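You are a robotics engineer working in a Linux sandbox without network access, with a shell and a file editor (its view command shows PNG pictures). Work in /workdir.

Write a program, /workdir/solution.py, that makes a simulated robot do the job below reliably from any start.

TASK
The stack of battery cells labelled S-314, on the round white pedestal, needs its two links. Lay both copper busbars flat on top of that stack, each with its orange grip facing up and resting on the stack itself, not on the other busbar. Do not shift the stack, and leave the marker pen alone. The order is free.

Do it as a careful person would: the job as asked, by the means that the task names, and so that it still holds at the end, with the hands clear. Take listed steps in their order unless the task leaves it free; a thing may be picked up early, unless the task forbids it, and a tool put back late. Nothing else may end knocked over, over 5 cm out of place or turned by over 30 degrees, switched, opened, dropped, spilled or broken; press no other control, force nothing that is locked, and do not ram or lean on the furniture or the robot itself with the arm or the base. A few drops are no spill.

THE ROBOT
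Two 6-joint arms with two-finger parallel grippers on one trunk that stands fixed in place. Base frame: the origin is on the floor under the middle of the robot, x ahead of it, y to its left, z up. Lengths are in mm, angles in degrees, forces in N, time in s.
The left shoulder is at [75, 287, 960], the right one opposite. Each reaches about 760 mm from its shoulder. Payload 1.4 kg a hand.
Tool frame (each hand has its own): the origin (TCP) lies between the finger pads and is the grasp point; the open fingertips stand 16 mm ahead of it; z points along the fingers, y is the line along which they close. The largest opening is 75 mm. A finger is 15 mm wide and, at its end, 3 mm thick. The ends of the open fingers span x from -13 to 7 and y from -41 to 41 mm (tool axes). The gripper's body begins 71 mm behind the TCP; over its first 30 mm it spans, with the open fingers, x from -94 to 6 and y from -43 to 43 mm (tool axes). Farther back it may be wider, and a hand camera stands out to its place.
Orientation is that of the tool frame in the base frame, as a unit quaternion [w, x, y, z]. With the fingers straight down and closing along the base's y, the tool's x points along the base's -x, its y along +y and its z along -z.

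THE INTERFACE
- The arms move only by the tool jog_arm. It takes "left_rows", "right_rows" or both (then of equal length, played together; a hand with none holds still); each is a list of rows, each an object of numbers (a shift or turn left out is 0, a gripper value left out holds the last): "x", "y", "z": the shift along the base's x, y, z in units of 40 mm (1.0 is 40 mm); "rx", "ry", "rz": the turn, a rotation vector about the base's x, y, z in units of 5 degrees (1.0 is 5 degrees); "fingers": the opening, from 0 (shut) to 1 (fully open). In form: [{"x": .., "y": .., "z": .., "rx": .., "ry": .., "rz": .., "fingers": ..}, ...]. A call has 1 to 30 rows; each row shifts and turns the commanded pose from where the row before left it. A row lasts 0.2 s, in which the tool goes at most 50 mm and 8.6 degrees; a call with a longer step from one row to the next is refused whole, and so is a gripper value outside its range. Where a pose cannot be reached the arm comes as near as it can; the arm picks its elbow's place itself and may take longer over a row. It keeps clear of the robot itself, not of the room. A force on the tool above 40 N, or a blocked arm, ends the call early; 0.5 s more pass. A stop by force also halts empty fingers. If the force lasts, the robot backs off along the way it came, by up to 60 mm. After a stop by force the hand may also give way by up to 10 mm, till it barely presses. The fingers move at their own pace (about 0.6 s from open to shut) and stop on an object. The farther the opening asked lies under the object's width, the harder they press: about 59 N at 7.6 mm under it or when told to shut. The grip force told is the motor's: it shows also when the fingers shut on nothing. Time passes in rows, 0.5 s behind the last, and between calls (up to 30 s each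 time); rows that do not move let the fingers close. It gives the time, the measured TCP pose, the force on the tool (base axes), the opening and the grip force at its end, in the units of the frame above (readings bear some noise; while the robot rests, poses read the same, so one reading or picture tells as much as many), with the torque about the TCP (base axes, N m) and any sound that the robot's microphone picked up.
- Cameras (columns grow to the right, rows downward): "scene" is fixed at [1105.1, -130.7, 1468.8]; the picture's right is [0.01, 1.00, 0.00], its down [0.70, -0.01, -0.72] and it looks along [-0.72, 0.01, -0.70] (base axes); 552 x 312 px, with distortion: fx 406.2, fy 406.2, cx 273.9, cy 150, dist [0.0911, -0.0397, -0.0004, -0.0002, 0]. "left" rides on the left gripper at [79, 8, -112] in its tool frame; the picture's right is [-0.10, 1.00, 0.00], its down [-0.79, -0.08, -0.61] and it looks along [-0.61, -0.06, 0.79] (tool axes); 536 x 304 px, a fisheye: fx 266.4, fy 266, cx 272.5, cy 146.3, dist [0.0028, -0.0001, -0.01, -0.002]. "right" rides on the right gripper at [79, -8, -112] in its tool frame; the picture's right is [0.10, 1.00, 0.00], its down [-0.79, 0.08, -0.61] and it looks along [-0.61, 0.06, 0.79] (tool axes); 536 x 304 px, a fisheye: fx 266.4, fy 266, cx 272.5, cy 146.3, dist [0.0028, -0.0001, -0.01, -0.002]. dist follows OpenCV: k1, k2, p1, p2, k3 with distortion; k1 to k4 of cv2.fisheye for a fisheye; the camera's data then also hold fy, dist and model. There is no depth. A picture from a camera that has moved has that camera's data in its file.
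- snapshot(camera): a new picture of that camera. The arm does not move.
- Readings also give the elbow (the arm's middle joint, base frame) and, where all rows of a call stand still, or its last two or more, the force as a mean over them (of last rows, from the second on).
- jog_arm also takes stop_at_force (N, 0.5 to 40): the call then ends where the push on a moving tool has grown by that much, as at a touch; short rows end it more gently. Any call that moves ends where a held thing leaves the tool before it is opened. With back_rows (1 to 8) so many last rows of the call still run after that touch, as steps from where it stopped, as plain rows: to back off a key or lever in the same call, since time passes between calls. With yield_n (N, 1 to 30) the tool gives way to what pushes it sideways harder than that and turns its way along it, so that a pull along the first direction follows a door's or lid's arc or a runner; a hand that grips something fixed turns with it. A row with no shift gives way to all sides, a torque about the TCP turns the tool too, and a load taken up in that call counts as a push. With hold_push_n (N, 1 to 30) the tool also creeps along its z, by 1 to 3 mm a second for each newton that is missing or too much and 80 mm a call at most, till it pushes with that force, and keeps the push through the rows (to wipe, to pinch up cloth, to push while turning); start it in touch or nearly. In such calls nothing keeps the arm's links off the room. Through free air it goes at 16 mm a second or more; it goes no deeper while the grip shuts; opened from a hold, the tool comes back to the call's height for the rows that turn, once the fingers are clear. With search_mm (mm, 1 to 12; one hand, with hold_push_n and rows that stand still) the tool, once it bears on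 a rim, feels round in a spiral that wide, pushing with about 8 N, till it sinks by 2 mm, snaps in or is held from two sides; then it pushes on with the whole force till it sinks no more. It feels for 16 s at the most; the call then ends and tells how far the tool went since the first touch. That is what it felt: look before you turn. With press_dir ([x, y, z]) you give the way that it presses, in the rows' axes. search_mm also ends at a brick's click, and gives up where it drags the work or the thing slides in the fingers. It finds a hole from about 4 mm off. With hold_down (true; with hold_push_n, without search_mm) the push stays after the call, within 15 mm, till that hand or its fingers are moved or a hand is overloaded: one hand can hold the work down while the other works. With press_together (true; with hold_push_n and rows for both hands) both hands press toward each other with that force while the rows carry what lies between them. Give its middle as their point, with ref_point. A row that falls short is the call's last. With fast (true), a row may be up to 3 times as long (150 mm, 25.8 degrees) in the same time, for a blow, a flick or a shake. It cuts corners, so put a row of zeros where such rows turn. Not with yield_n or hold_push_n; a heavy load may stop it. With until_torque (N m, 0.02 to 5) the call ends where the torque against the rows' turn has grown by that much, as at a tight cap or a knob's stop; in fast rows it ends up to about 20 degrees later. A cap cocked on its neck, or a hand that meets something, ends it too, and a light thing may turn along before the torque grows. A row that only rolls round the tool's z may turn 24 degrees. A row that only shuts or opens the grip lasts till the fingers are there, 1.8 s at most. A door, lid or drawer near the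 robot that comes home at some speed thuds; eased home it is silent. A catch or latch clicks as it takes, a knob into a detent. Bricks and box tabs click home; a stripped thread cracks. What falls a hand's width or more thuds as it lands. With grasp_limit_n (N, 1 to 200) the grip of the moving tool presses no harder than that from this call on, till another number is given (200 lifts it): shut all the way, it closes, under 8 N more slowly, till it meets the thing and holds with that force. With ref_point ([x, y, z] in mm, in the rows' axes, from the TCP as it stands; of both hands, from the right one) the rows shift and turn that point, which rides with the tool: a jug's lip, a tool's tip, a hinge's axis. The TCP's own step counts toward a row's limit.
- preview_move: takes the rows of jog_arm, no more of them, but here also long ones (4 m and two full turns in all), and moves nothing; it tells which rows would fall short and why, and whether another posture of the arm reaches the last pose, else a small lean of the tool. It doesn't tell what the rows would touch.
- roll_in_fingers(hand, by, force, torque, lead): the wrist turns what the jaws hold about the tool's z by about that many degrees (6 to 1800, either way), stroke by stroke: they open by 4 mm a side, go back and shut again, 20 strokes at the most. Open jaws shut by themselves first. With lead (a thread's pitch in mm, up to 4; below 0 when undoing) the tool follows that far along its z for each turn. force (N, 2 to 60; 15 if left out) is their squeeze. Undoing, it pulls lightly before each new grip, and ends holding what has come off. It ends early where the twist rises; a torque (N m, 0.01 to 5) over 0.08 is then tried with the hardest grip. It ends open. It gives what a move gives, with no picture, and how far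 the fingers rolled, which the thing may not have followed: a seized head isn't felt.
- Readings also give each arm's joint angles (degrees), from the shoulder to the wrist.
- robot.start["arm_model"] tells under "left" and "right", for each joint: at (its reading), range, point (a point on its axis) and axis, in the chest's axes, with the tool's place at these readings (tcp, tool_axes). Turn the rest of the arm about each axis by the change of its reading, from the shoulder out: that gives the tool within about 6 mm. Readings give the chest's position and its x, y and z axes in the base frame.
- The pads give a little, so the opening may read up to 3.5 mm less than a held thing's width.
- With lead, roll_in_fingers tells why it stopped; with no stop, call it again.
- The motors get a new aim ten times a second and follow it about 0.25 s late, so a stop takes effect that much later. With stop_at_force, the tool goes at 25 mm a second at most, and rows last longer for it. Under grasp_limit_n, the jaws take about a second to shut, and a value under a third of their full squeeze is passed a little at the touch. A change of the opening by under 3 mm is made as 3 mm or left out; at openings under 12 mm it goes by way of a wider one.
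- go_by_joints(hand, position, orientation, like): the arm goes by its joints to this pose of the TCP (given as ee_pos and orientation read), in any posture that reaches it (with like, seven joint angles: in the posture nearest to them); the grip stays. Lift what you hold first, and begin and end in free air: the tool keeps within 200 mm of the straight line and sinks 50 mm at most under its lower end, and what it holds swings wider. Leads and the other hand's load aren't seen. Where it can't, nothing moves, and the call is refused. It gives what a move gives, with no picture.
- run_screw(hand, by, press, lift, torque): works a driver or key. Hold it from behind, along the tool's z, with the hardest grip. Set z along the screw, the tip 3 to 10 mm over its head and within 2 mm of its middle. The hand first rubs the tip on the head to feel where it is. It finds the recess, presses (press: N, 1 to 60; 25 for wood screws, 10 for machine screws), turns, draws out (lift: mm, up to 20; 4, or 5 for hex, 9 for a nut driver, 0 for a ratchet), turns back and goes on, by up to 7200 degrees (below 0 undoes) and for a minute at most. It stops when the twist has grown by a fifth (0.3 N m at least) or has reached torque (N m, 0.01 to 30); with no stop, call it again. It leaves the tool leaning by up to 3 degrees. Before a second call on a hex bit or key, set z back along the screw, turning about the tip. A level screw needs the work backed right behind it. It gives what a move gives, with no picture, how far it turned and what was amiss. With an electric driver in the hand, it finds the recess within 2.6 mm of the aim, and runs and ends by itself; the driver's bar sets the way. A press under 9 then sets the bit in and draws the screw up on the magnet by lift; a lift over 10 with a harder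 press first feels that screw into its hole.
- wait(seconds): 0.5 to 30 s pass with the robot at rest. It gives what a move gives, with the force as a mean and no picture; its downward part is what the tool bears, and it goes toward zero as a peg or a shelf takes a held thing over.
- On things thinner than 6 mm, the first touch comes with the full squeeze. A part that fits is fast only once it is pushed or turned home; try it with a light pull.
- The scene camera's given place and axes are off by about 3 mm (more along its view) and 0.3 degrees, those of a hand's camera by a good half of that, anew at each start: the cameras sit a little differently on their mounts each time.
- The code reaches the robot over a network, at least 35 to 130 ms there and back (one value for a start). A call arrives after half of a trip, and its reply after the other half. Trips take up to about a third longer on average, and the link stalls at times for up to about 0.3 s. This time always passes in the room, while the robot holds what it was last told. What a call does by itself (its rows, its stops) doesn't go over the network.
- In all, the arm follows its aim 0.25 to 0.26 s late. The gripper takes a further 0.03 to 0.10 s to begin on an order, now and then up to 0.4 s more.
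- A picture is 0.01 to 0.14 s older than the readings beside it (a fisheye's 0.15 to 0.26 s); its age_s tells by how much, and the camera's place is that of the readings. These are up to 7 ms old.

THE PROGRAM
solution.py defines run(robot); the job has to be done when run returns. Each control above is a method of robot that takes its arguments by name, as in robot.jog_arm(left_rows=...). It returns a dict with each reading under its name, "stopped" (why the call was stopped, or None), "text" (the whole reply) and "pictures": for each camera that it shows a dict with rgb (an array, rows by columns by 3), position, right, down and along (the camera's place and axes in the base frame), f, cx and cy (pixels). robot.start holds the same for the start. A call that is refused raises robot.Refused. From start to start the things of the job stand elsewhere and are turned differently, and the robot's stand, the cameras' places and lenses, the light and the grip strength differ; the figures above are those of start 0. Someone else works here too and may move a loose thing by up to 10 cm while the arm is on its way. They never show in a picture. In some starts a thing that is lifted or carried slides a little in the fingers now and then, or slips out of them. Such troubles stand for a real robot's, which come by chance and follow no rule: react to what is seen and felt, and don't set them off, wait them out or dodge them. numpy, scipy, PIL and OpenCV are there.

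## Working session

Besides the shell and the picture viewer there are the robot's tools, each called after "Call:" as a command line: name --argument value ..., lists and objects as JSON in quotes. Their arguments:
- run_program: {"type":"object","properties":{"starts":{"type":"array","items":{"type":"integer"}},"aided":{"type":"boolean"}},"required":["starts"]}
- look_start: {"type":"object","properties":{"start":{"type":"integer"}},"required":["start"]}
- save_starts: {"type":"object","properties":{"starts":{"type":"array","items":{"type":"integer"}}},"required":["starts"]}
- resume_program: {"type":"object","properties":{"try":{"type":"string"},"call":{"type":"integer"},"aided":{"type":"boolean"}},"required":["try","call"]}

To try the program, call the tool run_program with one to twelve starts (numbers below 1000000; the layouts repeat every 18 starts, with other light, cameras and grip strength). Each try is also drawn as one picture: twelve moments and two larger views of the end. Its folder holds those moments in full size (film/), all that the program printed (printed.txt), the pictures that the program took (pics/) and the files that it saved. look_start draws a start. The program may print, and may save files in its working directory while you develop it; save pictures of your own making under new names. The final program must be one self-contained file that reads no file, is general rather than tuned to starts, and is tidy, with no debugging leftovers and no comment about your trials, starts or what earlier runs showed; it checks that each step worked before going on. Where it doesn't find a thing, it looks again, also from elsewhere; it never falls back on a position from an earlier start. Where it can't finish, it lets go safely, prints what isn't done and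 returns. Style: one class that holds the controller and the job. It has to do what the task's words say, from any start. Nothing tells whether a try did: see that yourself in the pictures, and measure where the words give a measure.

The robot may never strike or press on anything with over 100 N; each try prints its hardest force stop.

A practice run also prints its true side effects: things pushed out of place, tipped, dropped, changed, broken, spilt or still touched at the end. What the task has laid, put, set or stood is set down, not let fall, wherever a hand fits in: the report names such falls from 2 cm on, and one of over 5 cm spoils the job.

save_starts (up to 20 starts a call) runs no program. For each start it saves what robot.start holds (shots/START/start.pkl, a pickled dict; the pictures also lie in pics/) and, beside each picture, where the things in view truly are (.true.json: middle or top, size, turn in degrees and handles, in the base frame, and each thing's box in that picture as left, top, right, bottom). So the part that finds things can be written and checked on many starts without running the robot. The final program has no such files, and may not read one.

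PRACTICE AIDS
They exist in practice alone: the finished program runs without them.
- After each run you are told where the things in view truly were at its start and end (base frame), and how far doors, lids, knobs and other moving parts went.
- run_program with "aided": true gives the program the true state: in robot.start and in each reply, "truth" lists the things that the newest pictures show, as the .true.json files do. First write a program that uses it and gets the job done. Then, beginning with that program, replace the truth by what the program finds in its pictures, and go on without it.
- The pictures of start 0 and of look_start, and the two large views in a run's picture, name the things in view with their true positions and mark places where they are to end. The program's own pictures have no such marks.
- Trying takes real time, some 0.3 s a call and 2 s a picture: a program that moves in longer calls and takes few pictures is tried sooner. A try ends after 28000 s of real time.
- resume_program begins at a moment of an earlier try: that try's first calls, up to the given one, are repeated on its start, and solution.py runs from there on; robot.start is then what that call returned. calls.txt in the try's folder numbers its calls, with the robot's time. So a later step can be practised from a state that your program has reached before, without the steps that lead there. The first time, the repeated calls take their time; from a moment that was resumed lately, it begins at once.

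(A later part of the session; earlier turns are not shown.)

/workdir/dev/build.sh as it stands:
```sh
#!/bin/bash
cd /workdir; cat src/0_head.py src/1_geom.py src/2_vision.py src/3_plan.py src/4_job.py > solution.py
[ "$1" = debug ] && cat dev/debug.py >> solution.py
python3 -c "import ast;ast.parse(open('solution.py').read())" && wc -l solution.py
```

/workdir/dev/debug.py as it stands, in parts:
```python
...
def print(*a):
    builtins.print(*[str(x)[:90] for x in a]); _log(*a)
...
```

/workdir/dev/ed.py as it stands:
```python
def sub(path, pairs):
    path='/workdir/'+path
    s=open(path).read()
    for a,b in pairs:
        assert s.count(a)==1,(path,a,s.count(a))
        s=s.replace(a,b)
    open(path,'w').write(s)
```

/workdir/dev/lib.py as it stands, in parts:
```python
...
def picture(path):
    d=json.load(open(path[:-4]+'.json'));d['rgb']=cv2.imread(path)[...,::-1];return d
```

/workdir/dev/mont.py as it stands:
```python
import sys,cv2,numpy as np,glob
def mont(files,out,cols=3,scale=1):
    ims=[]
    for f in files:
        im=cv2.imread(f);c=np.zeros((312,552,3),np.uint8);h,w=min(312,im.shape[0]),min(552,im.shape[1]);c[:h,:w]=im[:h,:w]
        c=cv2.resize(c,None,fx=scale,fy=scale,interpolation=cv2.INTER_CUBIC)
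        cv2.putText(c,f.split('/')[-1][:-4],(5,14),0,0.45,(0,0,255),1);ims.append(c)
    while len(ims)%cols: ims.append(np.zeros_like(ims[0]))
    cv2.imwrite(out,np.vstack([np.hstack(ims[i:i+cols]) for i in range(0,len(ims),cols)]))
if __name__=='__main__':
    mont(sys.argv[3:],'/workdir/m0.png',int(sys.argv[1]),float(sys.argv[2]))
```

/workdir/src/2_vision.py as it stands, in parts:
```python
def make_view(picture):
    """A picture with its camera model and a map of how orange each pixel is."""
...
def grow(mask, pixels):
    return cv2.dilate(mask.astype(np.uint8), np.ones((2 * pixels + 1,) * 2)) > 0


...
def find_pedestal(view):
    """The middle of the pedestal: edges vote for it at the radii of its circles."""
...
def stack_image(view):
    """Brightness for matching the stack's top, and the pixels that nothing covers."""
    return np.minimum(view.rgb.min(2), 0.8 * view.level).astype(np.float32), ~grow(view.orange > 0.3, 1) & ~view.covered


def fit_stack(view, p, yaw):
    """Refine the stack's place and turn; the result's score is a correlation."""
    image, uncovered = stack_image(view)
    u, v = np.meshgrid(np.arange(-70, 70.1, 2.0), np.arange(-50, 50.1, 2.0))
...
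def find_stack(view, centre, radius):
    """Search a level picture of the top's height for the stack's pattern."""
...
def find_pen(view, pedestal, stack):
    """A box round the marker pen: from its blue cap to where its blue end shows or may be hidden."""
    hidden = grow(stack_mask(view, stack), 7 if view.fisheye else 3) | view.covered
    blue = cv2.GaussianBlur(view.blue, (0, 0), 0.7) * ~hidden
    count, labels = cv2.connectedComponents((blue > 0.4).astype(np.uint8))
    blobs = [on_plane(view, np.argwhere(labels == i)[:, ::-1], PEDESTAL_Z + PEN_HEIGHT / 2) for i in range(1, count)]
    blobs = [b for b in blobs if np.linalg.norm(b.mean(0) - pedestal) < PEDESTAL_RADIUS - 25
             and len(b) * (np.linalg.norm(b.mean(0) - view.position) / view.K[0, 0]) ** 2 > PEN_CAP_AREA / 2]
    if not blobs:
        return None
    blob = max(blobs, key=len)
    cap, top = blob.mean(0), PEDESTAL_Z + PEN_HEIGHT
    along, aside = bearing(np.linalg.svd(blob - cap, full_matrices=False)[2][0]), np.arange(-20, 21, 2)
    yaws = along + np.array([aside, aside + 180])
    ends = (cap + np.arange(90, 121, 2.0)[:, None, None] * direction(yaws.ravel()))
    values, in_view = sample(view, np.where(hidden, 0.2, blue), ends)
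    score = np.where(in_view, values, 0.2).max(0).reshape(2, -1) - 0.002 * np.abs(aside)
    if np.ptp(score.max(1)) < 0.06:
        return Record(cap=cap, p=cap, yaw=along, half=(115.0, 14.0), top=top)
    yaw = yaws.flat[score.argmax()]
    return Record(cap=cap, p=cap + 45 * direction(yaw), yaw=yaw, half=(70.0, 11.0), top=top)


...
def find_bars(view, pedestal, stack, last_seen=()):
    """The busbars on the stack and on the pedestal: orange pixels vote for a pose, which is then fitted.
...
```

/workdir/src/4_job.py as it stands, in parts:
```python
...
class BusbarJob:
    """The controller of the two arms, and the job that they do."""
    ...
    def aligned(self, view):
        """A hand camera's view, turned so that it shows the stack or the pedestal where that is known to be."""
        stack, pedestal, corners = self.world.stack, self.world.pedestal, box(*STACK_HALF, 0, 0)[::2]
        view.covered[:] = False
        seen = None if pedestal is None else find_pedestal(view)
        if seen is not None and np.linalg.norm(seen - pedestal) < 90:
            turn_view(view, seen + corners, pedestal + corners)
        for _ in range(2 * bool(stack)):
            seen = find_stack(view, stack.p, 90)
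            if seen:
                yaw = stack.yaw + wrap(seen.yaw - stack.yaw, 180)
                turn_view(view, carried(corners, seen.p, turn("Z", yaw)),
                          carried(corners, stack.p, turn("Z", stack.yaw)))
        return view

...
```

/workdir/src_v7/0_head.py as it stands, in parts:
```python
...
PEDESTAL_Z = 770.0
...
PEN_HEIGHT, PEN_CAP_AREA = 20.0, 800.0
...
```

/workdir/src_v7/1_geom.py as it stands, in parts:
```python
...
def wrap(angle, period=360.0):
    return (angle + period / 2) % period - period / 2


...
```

```bash
cd /workdir && python3 dev/mont.py 3 1 $(for s in 5060 5056; do ls runs/045_start$s/pics/*.png | grep -v scene | grep -v /000 | tail -6; done); cat dev/t13.py; cat dev/lib.py
```

```text
exec(open('/workdir/dev/lib.py').read())
import glob
src=open('/workdir/src/2_vision.py').read()
exec(src.replace("    cap, top = blob.mean(0)","    global AREA; AREA=len(blob)*(np.linalg.norm(blob.mean(0)-view.position)/view.K[0,0])**2\n    cap, top = blob.mean(0)"))
out={}
for d in glob.glob('/workdir/shots/*'):
    s=int(d.split('/')[-1]); v=make_view(start(s)['pictures']['scene']); ped=find_pedestal(v); st=find_stack(v,ped,330)
    pen=find_pen(v,ped,st)
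    out.setdefault(s%18,[]).append((s,None if pen is None else (pen.cap-st.p)[:2],pen and pen.yaw,pen and pen.half[0],AREA))
for k in sorted(out):
    good=[o for o in out[k] if o[1] is not None]; med=np.median([o[1] for o in good],0)
    print(k,med,' '.join(f"{o[0]}:None" if o[1] is None else f"{o[4]:.0f}"+(f"(s{o[0]} d{np.linalg.norm(o[1]-med):.0f} y{wrap(o[2]+135):.0f} h{o[3]:.0f})" if np.linalg.norm(o[1]-med)>10 or abs(wrap(o[2]+135,180))>12 else '') for o in out[k]))
import sys,pickle,json,time,os
for n in ('0_head','1_geom','2_vision','3_plan','4_job'):
    if os.path.exists(f'/workdir/src/{n}.py'): exec(compile(open(f'/workdir/src/{n}.py').read(),n,'exec'))
np.set_printoptions(precision=1,suppress=True,linewidth=200)
def start(s): return pickle.load(open(f'/workdir/shots/{s}/start.pkl','rb'))
def truth(s): return json.load(open(f'/workdir/shots/{s}/pics/000_scene.true.json'))['things']
def picture(path):
    d=json.load(open(path[:-4]+'.json'));d['rgb']=cv2.imread(path)[...,::-1];return d
```

View /workdir/m0.png

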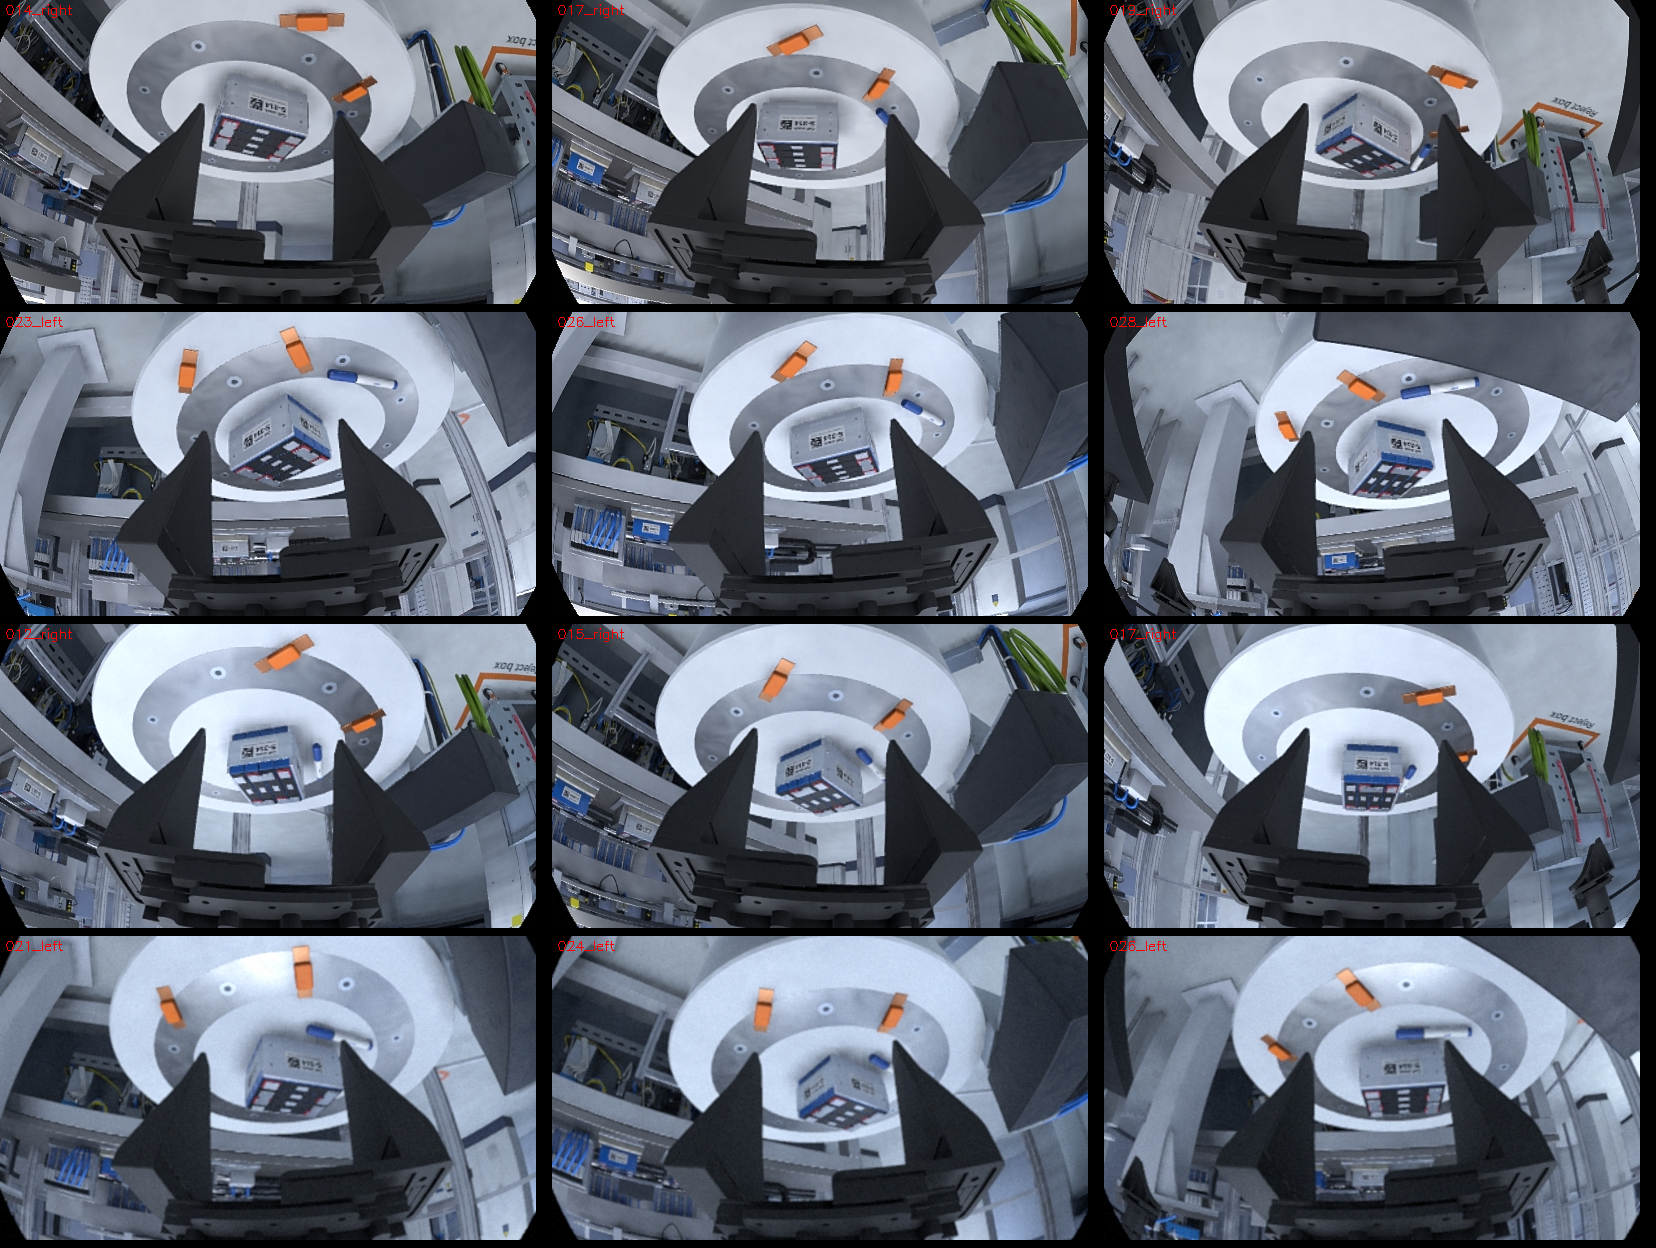

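```bash
cd /workdir && python3 - <<'E'
exec(open('dev/ed.py').read())
sub('src/4_job.py',[('''        view.covered[:] = False
        seen = None''','''        view.covered &= view.blue < 0.4
        seen = None''')])
sub('src/2_vision.py',[('''    """Brightness for matching the stack's top, and the pixels that nothing covers."""
    return np.minimum(view.rgb.min(2), 0.8 * view.level).astype(np.float32), ~grow(view.orange > 0.3, 1) & ~view.covered
''','''    """Brightness for matching the stack's top, and the pixels that nothing covers.

    A hand camera tells its fingers by their darkness alone, which the stack's top shares.
    """
    uncovered = ~grow(view.orange > 0.3, 1) & (~view.covered | view.fisheye)
    return np.minimum(view.rgb.min(2), 0.8 * view.level).astype(np.float32), uncovered
'''),
('''    """A box round the marker pen: from its blue cap to where its blue end shows or may be hidden."""
''','''    """A box round the marker pen: from its blue cap to where its blue end shows or may be hidden.

    If that can be either way, the box spans both and is flat: the hands shun it, but it bars no grasp.
    """
'''),
('''    cap, top = blob.mean(0), PEDESTAL_Z + PEN_HEIGHT
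''','''    cap = blob.mean(0)
'''),
('''half=(115.0, 14.0), top=top)''','''half=(115.0, 20.0), top=PEDESTAL_Z + 1)'''),
('''half=(70.0, 11.0), top=top)''','''half=(70.0, 11.0), top=PEDESTAL_Z + PEN_HEIGHT)''')])
E
cat > dev/t15.py <<'E'
exec(open('/workdir/dev/lib.py').read())
import glob
class J: pass
for d in sorted(glob.glob('/workdir/runs/04[45]_*'))[int(sys.argv[1])::2]:
    pics=sorted(glob.glob(d+'/pics/*.png'))
    v=make_view(picture([p for p in pics if 'scene' in p][1])); ped=find_pedestal(v); st=find_stack(v,ped,330); bars=find_bars(v,ped,st)
    j=J(); j.world=Record(stack=st,pedestal=ped); o=''
    for p in [p for p in pics if 'scene' not in p and '/000' not in p][-6:]:
        hv=make_view(picture(p)); hv.covered=hv.grey<0.3*hv.level
        a=BusbarJob.aligned(j,hv); pen=find_pen(a,ped,st)
        e=[int(min(np.linalg.norm(b.p-k.p) for k in bars)) for b in find_bars(a,ped,st) if b.seen>0.5]
        o+=' | '+(f"{(pen.cap-st.p)[:2].round()} y{wrap(pen.yaw-45):.0f} h{pen.half[0]:.0f}" if pen else 'None')+f' {e}'
    print(d[-13:],o,flush=True)
E
python3 dev/t15.py 0 > /tmp/a.txt & python3 dev/t15.py 1 > /tmp/b.txt; wait; sort /tmp/a.txt /tmp/b.txt
```

```text
044_start5003  | None [6, 7] | [  1. 253.] y-2 h70 [5, 4] | [-11. 247.] y0 h70 [13, 7] | None [10, 10] | [-16. 255.] y1 h70 [13, 10] | [  2. 254.] y1 h70 [2, 1]
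044_start5026  | None [3, 1] | None [5, 5] | None [3, 3] | None [0] | None [9, 3] | None [7, 20]
044_start5049  | [ 31. 285.] y1 h115 [13, 7] | None [10] | [ 28. 280.] y0 h70 [17, 11] | None [7, 3] | [ 30. 294.] y-0 h70 [3, 7] | [ 41. 288.] y-2 h70 [1, 4]
044_start5056  | None [4, 17] | [-66.  76.] y-1 h115 [13, 9] | [-75.  68.] y2 h70 [6, 20] | None [18, 12] | [-98. 101.] y3 h70 [30, 21] | [-61.  86.] y2 h70 [3, 13]
044_start5060  | None [2, 2] | [-57. 159.] y0 h70 [7, 6] | [-56. 169.] y3 h115 [3, 5] | [-53. 163.] y2 h70 [5, 6] | [-81. 152.] y6 h70 [17, 23] | [-57. 155.] y6 h70 [33, 19]
044_start5064  | [-78.  72.] y15 h70 [2, 1] | None [7, 4] | [-85.  69.] y-0 h70 [8, 8] | [-78.  73.] y-7 h70 [3, 3] | [-82.  82.] y7 h70 [6, 4] | None [23, 34]
044_start5068  | [116. 265.] y2 h70 [31, 20] | None [8, 12] | None [4, 6] | [ 97. 245.] y-4 h70 [22, 18] | [ 96. 250.] y5 h70 [20, 14] | None [6, 6]
045_start5003  | [  1. 258.] y-1 h70 [3, 5] | [  3. 257.] y-1 h70 [3, 4] | None [5] | [-17. 253.] y-1 h70 [16, 14] | [-16. 254.] y1 h70 [9, 12] | [  3. 253.] y-0 h70 [2, 2]
045_start5026  | None [4, 5] | None [1, 9] | [ -1. 118.] y-6 h115 [2, 2] | None [5, 8] | None [10, 2] | None [7, 11]
045_start5049  | [ 37. 289.] y3 h70 [6, 5] | [ 44. 292.] y1 h70 [7, 8] | None [4, 3] | [ 42. 294.] y1 h70 [4, 4] | [ 46. 294.] y-1 h70 [5, 6] | [ 30. 289.] y-1 h70 [6, 12]
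045_start5056  | [-77.  73.] y1 h115 [3, 17] | None [3, 5] | None [9, 19] | [-62.  81.] y-1 h70 [1, 2] | [-65.  79.] y1 h115 [1, 2] | [-65.  82.] y2 h70 [2, 7]
045_start5060  | None [1, 4] | [-48. 166.] y-6 h115 [8, 4] | [-54. 169.] y5 h115 [2] | [-53. 163.] y2 h70 [5, 6] | [-56. 162.] y3 h70 [8, 4] | [-53. 161.] y2 h70 [7, 5]
045_start5064  | [-79.  71.] y3 h70 [2, 2] | [-80.  71.] y-1 h70 [2, 2] | None [5, 5] | [-79.  73.] y1 h70 [4, 3] | [-80.  72.] y3 h70 [4, 2] | None [5, 7]
s/044_start16  | None [5, 6] | [-79.  76.] y-1 h115 [5, 14] | [-75.  59.] y2 h115 [14, 25] | None [11, 8] | [-60.  80.] y1 h70 [0, 2] | None [10, 19]
```

```bash
cd /workdir && dev/build.sh debug
```

```text
1439 solution.py
```

Call:
run_program --starts '[5003,5026,5049,5056,5060,5064,5068,5011,5023,5035,5047,5075]' --aided true

```text
start 5003: the program ran to its end; ended at 474 s after 273 calls; force stops 0; side effects: none; picture: runs/046_start5003/film.png
truly, at the start (base frame, mm): copper busbar middle [583.0, 76.0, 777.0], turned -32.0 degrees; cell stack middle [631.0, -97.0, 818.0], turned -180.0 degrees; copper busbar middle [433.0, 75.0, 777.0], turned 176.0 degrees; marker pen middle [660.0, 189.0, 779.0], turned -135.0 degrees
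truly, at the end (base frame, mm): copper busbar middle [648.0, -92.0, 868.0], turned 94.0 degrees; cell stack middle [631.0, -97.0, 818.0], turned -180.0 degrees; copper busbar middle [606.0, -96.0, 868.0], turned -92.0 degrees
Setback: stopped in row 5 (right hand): the held thing left the tool; the commanded pose i
Setback: stopped in row 5 (right hand): the held thing left the tool; the commanded pose i
Setback: stopped in row 7 (left hand): the held thing left the tool; the commanded pose is
Setback: stopped in row 7 (right hand): the held thing left the tool; the commanded pose i
Setback: stopped in row 11 (left hand): the held thing left the tool; the commanded pose i
Both busbars lie on the stack.

start 5026: the program ran to its end; ended at 162 s after 113 calls; force stops 0; side effects: none; picture: runs/046_start5026/film.png
truly, at the start (base frame, mm): copper busbar middle [655.0, -211.0, 777.0], turned -141.0 degrees; cell stack middle [808.0, -135.0, 818.0], turned 45.0 degrees; copper busbar middle [579.0, -5.0, 777.0], turned 84.0 degrees
truly, at the end (base frame, mm): copper busbar middle [765.0, -165.0, 873.0], turned 122.0 degrees; cell stack middle [808.0, -135.0, 818.0], turned 45.0 degrees; copper busbar middle [799.0, -142.0, 868.0], turned 116.0 degrees
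Both busbars lie on the stack.

start 5049: the program ran to its end; ended at 282 s after 171 calls; force stops 0; side effects: none; picture: runs/046_start5049/film.png
truly, at the start (base frame, mm): copper busbar middle [569.0, 57.0, 777.0], turned 53.0 degrees; cell stack middle [713.0, -107.0, 818.0], turned 65.0 degrees; copper busbar middle [549.0, 156.0, 777.0], turned -78.0 degrees
truly, at the end (base frame, mm): copper busbar middle [716.0, -88.0, 868.0], turned 148.0 degrees; cell stack middle [713.0, -107.0, 818.0], turned 65.0 degrees; copper busbar middle [701.0, -124.0, 868.0], turned -32.0 degrees
Setback: stopped in row 5 (left hand): the held thing left the tool; the commanded pose is
Setback: stopped in row 9 (right hand): the held thing left the tool; the commanded pose i
Both busbars lie on the stack.

start 5056: the program ran to its end; ended at 128 s after 91 calls; force stops 0; side effects: none; picture: runs/046_start5056/film.png
truly, at the start (base frame, mm): copper busbar middle [500.0, -63.0, 777.0], turned -20.0 degrees; cell stack middle [716.0, 52.0, 818.0], turned -133.0 degrees; copper busbar middle [536.0, 144.0, 777.0], turned -16.0 degrees
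truly, at the end (base frame, mm): copper busbar middle [709.0, 40.0, 868.0], turned -45.0 degrees; cell stack middle [716.0, 52.0, 818.0], turned -133.0 degrees; copper busbar middle [672.0, 12.0, 873.0], turned -44.0 degrees
Both busbars lie on the stack.

start 5060: the program ran to its end; ended at 126 s after 91 calls; force stops 0; side effects: none; picture: runs/046_start5060/film.png
truly, at the start (base frame, mm): copper busbar middle [483.0, -42.0, 777.0], turned 127.0 degrees; cell stack middle [692.0, -13.0, 818.0], turned 99.0 degrees; copper busbar middle [559.0, 112.0, 777.0], turned 170.0 degrees; marker pen middle [667.0, 181.0, 779.0], turned -135.0 degrees
truly, at the end (base frame, mm): copper busbar middle [699.0, 1.0, 871.0], turned 113.0 degrees; cell stack middle [692.0, -13.0, 818.0], turned 99.0 degrees; copper busbar middle [670.0, -31.0, 871.0], turned 117.0 degrees
Both busbars lie on the stack.

start 5064: the program ran to its end; ended at 552 s after 270 calls; force stops 0; side effects: none; picture: runs/046_start5064/film.png
truly, at the start (base frame, mm): copper busbar middle [472.0, -37.0, 777.0], turned -2.0 degrees; cell stack middle [692.0, -27.0, 818.0], turned 27.0 degrees; copper busbar middle [537.0, 59.0, 777.0], turned 85.0 degrees
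truly, at the end (base frame, mm): copper busbar middle [678.0, -37.0, 868.0], turned 115.0 degrees; cell stack middle [692.0, -27.0, 818.0], turned 27.0 degrees; copper busbar middle [715.0, -16.0, 868.0], turned 114.0 degrees
Setback: stopped in row 5 (right hand): the held thing left the tool; the commanded pose i
Setback: stopped in row 4 (right hand): the held thing left the tool; the commanded pose i
Setback: stopped in row 5 (right hand): the held thing left the tool; the commanded pose i
Setback: stopped in row 10 (right hand): the held thing left the tool; the commanded pose 
Setback: the busbar is not where it was seen.
Setback: the busbar lies another way up than it seemed from afar.
Setback: the busbar is not where it was seen.
Setback: the busbar is not where it was seen.
Setback: the busbar is not where it was seen.
Setback: the busbar is not where it was seen.
Setback: the busbar lies another way up than it seemed from afar.
Setback: the busbar lies another way up than it seemed from afar.
Both busbars lie on the stack.

start 5068: the program ran to its end; ended at 192 s after 139 calls; force stops 0; side effects: none; picture: runs/046_start5068/film.png
truly, at the start (base frame, mm): copper busbar middle [659.0, -18.0, 777.0], turned -165.0 degrees; cell stack middle [685.0, -225.0, 818.0], turned 37.0 degrees; copper busbar middle [579.0, 47.0, 777.0], turned -101.0 degrees
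truly, at the end (base frame, mm): copper busbar middle [673.0, -240.0, 868.0], turned 120.0 degrees; cell stack middle [685.0, -225.0, 818.0], turned 37.0 degrees; copper busbar middle [702.0, -214.0, 868.0], turned -62.0 degrees
Both busbars lie on the stack.

start 5011: the program ran to its end; ended at 164 s after 106 calls; force stops 0; side effects: none; picture: runs/046_start5011/film.png
truly, at the start (base frame, mm): copper busbar middle [530.0, 72.0, 777.0], turned -60.0 degrees; cell stack middle [681.0, -61.0, 818.0], turned 80.0 degrees; copper busbar middle [596.0, 107.0, 777.0], turned 158.0 degrees
truly, at the end (base frame, mm): copper busbar middle [697.0, -43.0, 871.0], turned -77.0 degrees; cell stack middle [681.0, -61.0, 818.0], turned 80.0 degrees; copper busbar middle [659.0, -75.0, 871.0], turned 104.0 degrees
Setback: stopped in row 5 (right hand): the held thing left the tool; the commanded pose i
Setback: something has been moved.
Both busbars lie on the stack.

start 5023: the program ran to its end; ended at 193 s after 139 calls; force stops 0; side effects: none; picture: runs/046_start5023/film.png
truly, at the start (base frame, mm): copper busbar middle [535.0, 85.0, 777.0], turned -167.0 degrees; cell stack middle [650.0, -109.0, 818.0], turned 56.0 degrees; copper busbar middle [593.0, 160.0, 777.0], turned -15.0 degrees
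truly, at the end (base frame, mm): copper busbar middle [665.0, -96.0, 868.0], turned -39.0 degrees; cell stack middle [650.0, -109.0, 818.0], turned 56.0 degrees; copper busbar middle [637.0, -127.0, 868.0], turned -39.0 degrees
Setback: stopped in row 5 (right hand): the held thing left the tool; the commanded pose i
Both busbars lie on the stack.

start 5035: the program ran to its end; ended at 164 s after 117 calls; force stops 0; side effects: none; picture: runs/046_start5035/film.png
truly, at the start (base frame, mm): copper busbar middle [552.0, -15.0, 777.0], turned -1.0 degrees; cell stack middle [781.0, -27.0, 818.0], turned 20.0 degrees; copper busbar middle [513.0, 144.0, 777.0], turned -105.0 degrees; marker pen middle [667.0, 101.0, 779.0], turned -135.0 degrees
truly, at the end (base frame, mm): copper busbar middle [774.0, -27.0, 868.0], turned -69.0 degrees; cell stack middle [781.0, -27.0, 818.0], turned 20.0 degrees; copper busbar middle [733.0, -49.0, 873.0], turned -72.0 degrees
Setback: stopped in row 8 (right hand): the held thing left the tool; the commanded pose i
Both busbars lie on the stack.

start 5047: the program ran to its end; ended at 133 s after 98 calls; force stops 0; side effects: none; picture: runs/046_start5047/film.png
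truly, at the start (base frame, mm): copper busbar middle [530.0, 72.0, 777.0], turned -60.0 degrees; cell stack middle [681.0, -62.0, 818.0], turned 80.0 degrees; copper busbar middle [596.0, 107.0, 777.0], turned 158.0 degrees
truly, at the end (base frame, mm): copper busbar middle [705.0, -50.0, 871.0], turned -82.0 degrees; cell stack middle [681.0, -62.0, 818.0], turned 80.0 degrees; copper busbar middle [663.0, -72.0, 871.0], turned 100.0 degrees
Both busbars lie on the stack.

start 5075: the program ran to its end; ended at 167 s after 117 calls; force stops 0; side effects: none; picture: runs/046_start5075/film.png
truly, at the start (base frame, mm): copper busbar middle [583.0, 76.0, 777.0], turned -32.0 degrees; cell stack middle [631.0, -97.0, 818.0], turned -180.0 degrees; copper busbar middle [433.0, 75.0, 777.0], turned 176.0 degrees; marker pen middle [660.0, 189.0, 779.0], turned -135.0 degrees
truly, at the end (base frame, mm): copper busbar middle [615.0, -99.0, 868.0], turned -84.0 degrees; cell stack middle [631.0, -97.0, 818.0], turned -180.0 degrees; copper busbar middle [650.0, -94.0, 868.0], turned 96.0 degrees
Setback: stopped in row 5 (left hand): the held thing left the tool; the commanded pose is
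Both busbars lie on the stack.
```

```bash
cd /workdir && grep -v -E "aligned|touch_down" runs/046_start5064/log.txt | cut -c1-250 | sed -n 20,90p
```

```text
91 hover [710.  -15.9 861. ] y-63 tilt 66 cost 1 err [ 1.7 -1.1 -6.3] [472 -37 777 y-2 t0] [707 -20 901 y115 t22]
98 measure_held ok seen 0.93 m0.08 err [0.3 1.2] 1 [472 -37 777 y-2 t0] [704 -19 873 y116 t23]
   correct 6.2 [-6.2 -0.2] off [11.   4.5  7.1] -0.5 tilt 66.0
107 measure_held ok seen 0.94 m0.08 err [-0.4  1.4] 2 [472 -37 777 y-2 t0] [714 -17 873 y115 t25]
   correct 3.9 [3.1 2. ] off [9.  3.2 7.6] -0.2 tilt 66.0
109 let_go  [472 -37 777 y-2 t0] [715 -16 868 y114 t0]
116 survey stack [690. -26.] y27 [714.7 -15.4 863.5] y114 r0 m0.06 s1.15 mg13 way[  3.1 -17.6 -28.1] laid=True | [470.3 -35.9 770. ] y-3 r0 m0.08 s1.03 [472 -37 777 y-2 t0] [715 -16 868 y114 t0]
116 choose_grasp right ends=True cost 9 head 87 tilt 45 layer right [472 -37 777 y-2 t0] [715 -16 868 y114 t0]
123 sight d[ 3.6  9.1 -0.4] E[-3.3  4.3  1.8] miss[-62.   -1.4  41.1] r0 m0.06 str391 [472 -37 777 y-2 t0] [715 -16 868 y114 t0]
125 sight d[ 3.5  9.8 -0.7] E[-2.9  4.6  2.5] miss[-10.3  -5.9  26.7] r0 m0.05 str405 [472 -37 777 y-2 t0] [715 -16 868 y114 t0]
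131 sight d[3.3 8.5 0.7] E[-2.9  4.6  2.3] miss[ 0.6 -2.1  3.9] r0 m0.07 str403 [472 -37 777 y-3 t0] [715 -16 868 y114 t0]
Setback: stopped in row 5 (right hand): the held thing left the tool; the commanded pose is now the measured one.
142 survey stack [690.  -26.1] y27 [714.7 -15.4 863.5] y114 r0 m0.06 s1.15 mg13 way[  3.1 -17.6 -28.1] laid=True | [467.1  -9.2 770. ] y166 r0 m0.08 s1.02 [469 -10 777 y-14 t0] [715 -16 868 y114 t0]
142 choose_grasp right ends=True cost 5 head 436 tilt 45 layer right [469 -10 777 y-14 t0] [715 -16 868 y114 t0]
148 sight d[ 5.  10.2  0.5] E[-3.1  3.5  1.6] miss[-62.6   2.5  41.4] r0 m0.07 str355 [469 -10 777 y-14 t0] [715 -16 868 y114 t0]
150 sight d[ 4.1 10.6  0.4] E[-3.   3.8  1.5] miss[-12.8  -2.3  24.9] r0 m0.06 str387 [469 -10 777 y-14 t0] [715 -16 868 y114 t0]
155 sight d[4.2 9.3 0.7] E[-3.   3.8  1. ] miss[ 0.1 -2.4  4.5] r0 m0.07 str390 [469 -10 777 y-14 t0] [715 -16 868 y114 t0]
158 check_hold [12.   2.7 20.9] rot[-1.8 -3.1  3.3] w42.9 [470 -11 808 y-14 t1] [715 -16 868 y114 t0]
Setback: stopped in row 10 (right hand): the held thing left the tool; the commanded pose is now the measured one.
168 survey stack [690.  -26.1] y27 [714.7 -15.4 863.5] y114 r0 m0.06 s1.15 mg13 way[  3.1 -17.6 -28.1] laid=True | [520.3  22.2 770. ] y61 r0 m0.10 s1.00 [526 20 782 y62 t90] [715 -16 868 y114 t0]
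168 choose_grasp left ends=True cost 14 head 331 tilt 45 layer right [526 20 782 y62 t90] [715 -16 868 y114 t0]
Setback: the busbar is not where it was seen.
181 survey stack [690.  -26.1] y27 [714.7 -15.4 863.5] y114 r0 m0.06 s1.15 mg13 way[  3.  -17.5 -28. ] laid=True | [520.3  22.2 770. ] y61 r0 m0.10 s1.01 [526 20 782 y62 t90] [715 -16 868 y114 t0]
181 choose_grasp right ends=False cost 16 head 61 tilt 45 layer right [526 20 782 y62 t90] [715 -16 868 y114 t0]
188 sight d[6.5 2.  4.3] E[-2.6  1.8  3.5] miss[-52.8   4.5  39.1] r-90 m0.02 str381 [526 20 782 y62 t90] [715 -16 868 y114 t0]
Setback: the busbar lies another way up than it seemed from afar.
195 survey stack [690.  -26.1] y27 [714.8 -15.4 863.5] y114 r0 m0.07 s1.15 mg13 way[  3.  -17.5 -27.9] laid=True | [520.3  22.2 770. ] y61 r-90 m0.10 s1.01 [526 20 782 y62 t90] [715 -16 868 y114 t0]
195 choose_grasp left ends=None cost 14 head -31 tilt 45 layer right [526 20 782 y62 t90] [715 -16 868 y114 t0]
201 sight d[  0.1 -10.6  10.8] E[-5.   3.8  2.6] miss[-57.2   7.3  33.8] r-90 m0.24 str331 [526 20 782 y62 t90] [715 -16 868 y114 t0]
210 push [-35.   19.4   5.    3.4  -2.2   5.   27.8 -15.9  27. ] [556 7 782 y86 t90] [715 -16 868 y114 t0]
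217 survey stack [689.9 -26.1] y27 [714.7 -15.4 863.5] y114 r0 m0.07 s1.15 mg13 way[  3.  -17.6 -28. ] laid=True | [552.1  11.2 770. ] y87 r0 m0.28 s0.56 [556 7 782 y86 t90] [715 -16 868 y114 t0]
217 choose_grasp right ends=True cost 3 head 357 tilt 45 layer right [556 7 782 y86 t90] [715 -16 868 y114 t0]
Setback: the busbar is not where it was seen.
233 survey stack [689.9 -26.1] y27 [714.7 -15.4 863.5] y114 r0 m0.06 s1.15 mg13 way[  3.  -17.6 -28. ] laid=True | [552.1  11.3 770. ] y87 r0 m0.28 s0.56 [556 7 782 y86 t90] [715 -16 868 y114 t0]
233 choose_grasp left ends=True cost 16 head 357 tilt 45 layer right [556 7 782 y86 t90] [715 -16 868 y114 t0]
Setback: the busbar is not where it was seen.
250 survey stack [690.  -26.1] y27 [714.7 -15.4 863.5] y114 r0 m0.07 s1.15 mg13 way[  3.1 -17.6 -28.1] laid=True | [552.   11.3 770. ] y87 r0 m0.28 s0.56 [556 7 782 y86 t90] [715 -16 868 y114 t0]
250 choose_grasp right ends=True cost 23 head 357 tilt 45 layer right [556 7 782 y86 t90] [715 -16 868 y114 t0]
Setback: the busbar is not where it was seen.
266 survey stack [690.  -26.1] y27 [714.8 -15.5 863.5] y114 r0 m0.07 s1.15 mg13 way[  3.1 -17.6 -28. ] laid=True | [552.1  11.2 770. ] y87 r0 m0.27 s0.56 [556 7 782 y86 t90] [715 -16 868 y114 t0]
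266 choose_grasp left ends=True cost 36 head 357 tilt 45 layer right [556 7 782 y86 t90] [715 -16 868 y114 t0]
Setback: the busbar is not where it was seen.
282 survey stack [690.  -26.1] y27 [714.7 -15.5 863.5] y114 r0 m0.06 s1.15 mg13 way[  3.1 -17.6 -28.1] laid=True | [552.1  11.3 770. ] y87 r0 m0.27 s0.56 [556 7 782 y86 t90] [715 -16 868 y114 t0]
282 choose_grasp right ends=False cost 39 head 87 tilt 45 layer right [556 7 782 y86 t90] [715 -16 868 y114 t0]
290 sight d[ 3.4 -4.6  4.7] E[-2.   1.8  0.9] miss[-45.    4.2  32.7] r-90 m0.02 str469 [556 7 782 y86 t90] [715 -16 868 y114 t0]
Setback: the busbar lies another way up than it seemed from afar.
298 survey stack [690.  -26.1] y27 [714.8 -15.4 863.5] y114 r0 m0.06 s1.15 mg13 way[  3.1 -17.6 -28. ] laid=True | [552.1  11.3 770. ] y87 r-90 m0.27 s0.56 [556 7 782 y86 t90] [715 -16 868 y114 t0]
298 choose_grasp right ends=None cost 19 head 32 tilt 49 layer right [556 7 782 y86 t90] [715 -16 868 y114 t0]
305 sight d[10.6  7.2  1.4] E[-0.9 -2.   2. ] miss[-62.2   3.3  44. ] r-90 m0.13 str356 [556 7 782 y86 t90] [715 -16 868 y114 t0]
316 push [-39.7   6.9   5.    4.3   4.4   5.   32.2   2.9  27. ] [587 0 784 y51 t61] [715 -16 868 y114 t0]
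332 survey stack [690.  -26.1] y27 [714.7 -15.4 863.5] y114 r0 m0.06 s1.15 mg13 way[  3.1 -17.6 -28. ] laid=True | [596.6   3.9 770. ] y49 r0 m0.18 s0.96 [587 0 784 y51 t61] [715 -16 868 y114 t0]
332 choose_grasp right ends=False cost 71 head 37 tilt 45 layer right [587 0 784 y51 t61] [715 -16 868 y114 t0]
338 sight d[-3.8 13.   1.1] E[13.1  3.5  6. ] miss[-58.2   6.2  36.9] r-90 m0.07 str377 [587 0 784 y51 t61] [715 -16 868 y114 t0]
Setback: the busbar lies another way up than it seemed from afar.
353 survey stack [690.  -26.1] y27 [714.8 -15.4 863.5] y114 r0 m0.06 s1.15 mg13 way[  3.1 -17.6 -28. ] laid=True | [596.6   3.9 770. ] y49 r-90 m0.18 s0.96 [587 0 784 y51 t61] [715 -16 868 y114 t0]
353 choose_grasp left ends=None cost 44 head -49 tilt 49 layer right [587 0 784 y51 t61] [715 -16 868 y114 t0]
359 sight d[-15.  -11.4  14.8] E[-7.  17.3 -1.9] miss[-56.4  16.4  13.4] r-90 m0.15 str402 [587 0 784 y51 t61] [715 -16 868 y114 t0]
369 push [-50.6   2.8   5.  -24.9 -19.5   5.   -3.8 -37.9  27. ] [587 0 784 y51 t61] [715 -16 868 y114 t0]
384 survey stack [690.  -26.1] y27 [714.7 -15.5 863.5] y114 r0 m0.06 s1.15 mg13 way[  3.2 -17.7 -28.1] laid=True | [596.6   3.9 770. ] y49 r-90 m0.18 s0.96 [587 0 784 y51 t61] [715 -16 868 y114 t0]
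384 choose_grasp left ends=None cost 64 head -49 tilt 49 layer right [587 0 784 y51 t61] [715 -16 868 y114 t0]
390 sight d[-15.3 -12.3  14.7] E[-7.  18.2 -1.6] miss[-58.1  14.4  14.6] r-90 m0.15 str402 [587 0 784 y51 t61] [715 -16 868 y114 t0]
400 push [-50.6   2.8   5.  -24.9 -19.5   5.   -3.8 -37.9  27. ] [587 0 784 y51 t61] [715 -16 868 y114 t0]
415 survey stack [690. -26.] y27 [714.7 -15.4 863.5] y114 r0 m0.06 s1.15 mg13 way[  3.1 -17.6 -28.1] laid=True | [596.6   3.9 770. ] y49 r-90 m0.18 s0.96 [587 0 784 y51 t61] [715 -16 868 y114 t0]
415 choose_grasp left ends=None cost 84 head -49 tilt 49 layer right [587 0 784 y51 t61] [715 -16 868 y114 t0]
421 sight d[-14.  -11.4  14.2] E[-6.9 17.5 -1.3] miss[-57.6  13.2  13.2] r-90 m0.15 str401 [587 0 784 y51 t61] [715 -16 868 y114 t0]
431 push [-50.6   2.8   5.  -24.9 -19.5   5.   -3.8 -37.9  27. ] [587 0 784 y51 t61] [715 -16 868 y114 t0]
446 survey stack [690.  -26.1] y27 [714.7 -15.5 863.5] y114 r0 m0.06 s1.15 mg13 way[  3.1 -17.6 -28.1] laid=True | [596.6   3.9 770. ] y49 r-90 m0.18 s0.96 [587 0 784 y51 t61] [715 -16 868 y114 t0]
446 choose_grasp right ends=None cost 92 head -10 tilt 49 layer right [587 0 784 y51 t61] [715 -16 868 y114 t0]
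452 sight d[-5.6  4.7  4. ] E[ 9.7 15.9  5.5] miss[-52.2   6.   20.9] r-90 m0.17 str450 [587 0 784 y51 t61] [715 -16 868 y114 t0]
460 push [-47.2   6.7   5.  -29.1  -9.1   5.   -8.  -27.4  27. ] [586 0 784 y59 t50] [715 -16 868 y114 t0]
475 survey stack [690. -26.] y27 [714.8 -15.5 863.5] y114 r0 m0.06 s1.15 mg13 way[  3.1 -17.6 -28.1] laid=True | [595.4   4.  770. ] y60 r0 m0.16 s0.96 [586 0 784 y59 t50] [715 -16 868 y114 t0]
```

```bash
cd /workdir && grep -v -E "aligned|touch_down" runs/046_start5064/log.txt | cut -c1-250 | sed -n 91,130p; ls runs/046_start5064/pics | grep png | tr '\n' ' '; grep -n snapshot runs/046_start5064/calls.txt | awk '{print}' | sed -n 38,100p | cut -c1-90
```

```text
475 choose_grasp right ends=False cost 95 head 48 tilt 45 layer right [586 0 784 y59 t50] [715 -16 868 y114 t0]
481 sight d[ 4. 18.  6.] E[-2.5 -2.   2.3] miss[-66.7  -4.8  42.4] r0 m0.13 str386 [586 0 784 y59 t50] [715 -16 868 y114 t0]
483 sight d[ 5.1 19.2  6.4] E[-12.7  -7.8   7. ] miss[-10.1  -4.2  25.8] r0 m0.13 str423 [586 0 784 y59 t50] [715 -16 868 y114 t0]
487 sight d[ 1.3 11.8 11.9] E[-12.9  -7.6   5. ] miss[5.9 1.7 6.2] r0 m0.13 str400 [586 0 784 y59 t50] [715 -16 868 y114 t0]
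490 check_hold [-5.9  4.6 43.4] rot[-59.7  24.7 -73.5] w27.0 [584 2 811 y54 t47] [715 -16 868 y114 t0]
495 check_hold [-5.5  3.9 43. ] rot[-59.8  25.4 -73.9] w27.0 [486 19 828 y78 t14] [715 -16 868 y114 t0]
495 hover [480.  40. 770.] y84 tilt 49 cost 19 err [-0.4 -1.1 -4.9] [486 19 828 y78 t14] [715 -16 868 y114 t0]
508 let_go  [485 22 777 y77 t0] [715 -16 868 y114 t0]
513 survey stack [690.  -26.1] y27 [714.7 -15.4 863.5] y114 r0 m0.06 s1.15 mg13 way[  3.1 -17.6 -28.1] laid=True | [482.4  22.7 770. ] y77 r0 m0.08 s1.02 [485 22 777 y77 t0] [715 -16 868 y114 t0]
513 choose_grasp right ends=True cost 7 head 347 tilt 45 layer right [485 22 777 y77 t0] [715 -16 868 y114 t0]
520 sight d[5.8 4.8 1.6] E[-0.3  2.7  2.4] miss[-57.1  -1.7  38.5] r0 m0.04 str412 [485 22 777 y77 t0] [715 -16 868 y114 t0]
522 sight d[5.8 3.9 1.3] E[-0.5  2.7  1.6] miss[-10.9   0.2  23.7] r0 m0.04 str432 [485 22 777 y77 t0] [715 -16 868 y114 t0]
527 sight d[5.1 4.  1.9] E[-0.5  2.7  1.8] miss[2.2 3.7 4.4] r0 m0.04 str437 [485 22 777 y77 t0] [715 -16 868 y114 t0]
530 check_hold [13.4  0.8 19.6] rot[-0.1  0.6 -0.4] w42.9 [484 25 810 y78 t0] [715 -16 868 y114 t0]
536 check_hold [12.3  1.6 20. ] rot[ 0.2 -0.6 -0.4] w42.9 [673 -38 903 y115 t21] [715 -16 868 y114 t0]
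536 hover [674.4 -34.  861. ] y-63 tilt 66 cost 0 err [-2.5 -0.9 -6.9] [673 -38 903 y115 t21] [715 -16 868 y114 t0]
543 measure_held ok seen 0.89 m0.08 err [-1.7  1.2] 1 [677 -37 873 y116 t22] [715 -16 868 y114 t0]
   correct 0.6 [ 0.4 -0.1] off [8.7 3.3 6.1] -0.4 tilt 66.0
546 let_go  [678 -37 868 y115 t0] [715 -16 868 y114 t0]
552 survey stack [689.9 -26. ] y27 [714.7 -15.5 863.5] y114 r0 m0.06 s1.15 mg13 way[  3.2 -17.6 -28.1] laid=True | [677.3 -36.2 863.5] y115 r0 m0.06 s1.11 mg11 way[ 14.6 -28.7 -39.6] laid=True [678 -37 868 y115 t0] [715 -16 868 y114 t0]
Both busbars lie on the stack.
000_left.png 000_right.png 000_scene.png 004_scene.png 005_scene.png 007_right.png 012_scene.png 013_right.png 015_right.png 022_right.png 030_scene.png 033_scene.png 034_right.png 036_right.png 042_right.png 050_scene.png 053_scene.png 054_right.png 056_right.png 062_right.png 066_right.png 069_right.png 070_scene.png 078_scene.png 088_scene.png 093_scene.png 096_scene.png 097_right.png 099_right.png 106_right.png 112_scene.png 114_scene.png 115_right.png 117_right.png 122_right.png 126_right.png 131_scene.png 133_scene.png 134_left.png 136_scene.png 138_scene.png 139_right.png 141_scene.png 143_scene.png 144_left.png 149_scene.png 151_scene.png 152_right.png 154_scene.png 156_scene.png 157_left.png 159_scene.png 161_scene.png 162_right.png 164_scene.png 166_scene.png 167_left.png 169_scene.png 171_scene.png 172_right.png 174_scene.png 176_scene.png 177_right.png 182_scene.png 183_scene.png 185_right.png 188_scene.png 189_right.png 191_scene.png 192_scene.png 194_right.png 197_scene.png 198_left.png 202_scene.png 203_scene.png 205_right.png 208_scene.png 209_left.png 213_scene.png 214_scene.png 216_right.png 219_scene.png 220_left.png 224_scene.png 225_scene.png 227_right.png 230_scene.png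 231_right.png 235_scene.png 236_scene.png 238_right.png 241_scene.png 242_right.png 244_right.png 248_right.png 251_right.png 253_right.png 254_scene.png 267_scene.png 269_scene.png 270_right.png 272_right.png 277_right.png 280_right.png 282_right.png 283_scene.png 290_scene.png 294_scene.png 116:116 187.8 s snapshot
117:117 188.1 s snapshot
119:119 194.9 s snapshot
121:121 200.8 s snapshot
122:122 201.1 s snapshot
126:126 216.8 s snapshot
128:128 224.3 s snapshot
129:129 225.4 s snapshot
131:131 232.8 s snapshot
133:133 240.1 s snapshot
134:134 242.1 s snapshot
136:136 249.7 s snapshot
138:138 257.2 s snapshot
139:139 258.9 s snapshot
141:141 266.3 s snapshot
143:143 273.6 s snapshot
144:144 275.0 s snapshot
146:146 282.1 s snapshot
148:148 289.8 s snapshot
149:149 291.1 s snapshot
151:151 297.9 s snapshot
153:153 305.5 s snapshot
154:154 306.6 s snapshot
158:158 322.9 s snapshot
159:159 323.6 s snapshot
161:161 327.4 s snapshot
164:164 337.5 s snapshot
165:165 337.7 s snapshot
167:167 344.0 s snapshot
168:168 344.6 s snapshot
170:170 348.4 s snapshot
173:173 358.9 s snapshot
174:174 359.1 s snapshot
178:178 375.6 s snapshot
179:179 376.3 s snapshot
181:181 380.0 s snapshot
184:184 390.4 s snapshot
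185:185 390.6 s snapshot
189:189 406.6 s snapshot
190:190 407.1 s snapshot
192:192 410.8 s snapshot
195:195 421.3 s snapshot
196:196 421.4 s snapshot
200:200 437.1 s snapshot
201:201 437.7 s snapshot
203:203 441.4 s snapshot
206:206 452.1 s snapshot
207:207 452.3 s snapshot
211:211 466.6 s snapshot
212:212 467.1 s snapshot
214:214 470.8 s snapshot
217:217 480.7 s snapshot
218:218 480.9 s snapshot
220:220 483.4 s snapshot
224:224 487.3 s snapshot
227:227 490.0 s snapshot
229:229 495.4 s snapshot
230:230 495.5 s snapshot
243:243 513.5 s snapshot
245:245 520.2 s snapshot
246:246 520.5 s snapshot
248:248 522.4 s snapshot
253:253 527.1 s snapshot
```

```bash
cd /workdir/runs/046_start5064/pics && python3 /workdir/dev/mont.py 3 1 131_scene.png 134_left.png 139_right.png 144_left.png 152_right.png 157_left.png 177_right.png 188_scene.png 189_right.png 198_left.png 231_right.png 242_right.png
```

```text
(no output)
```

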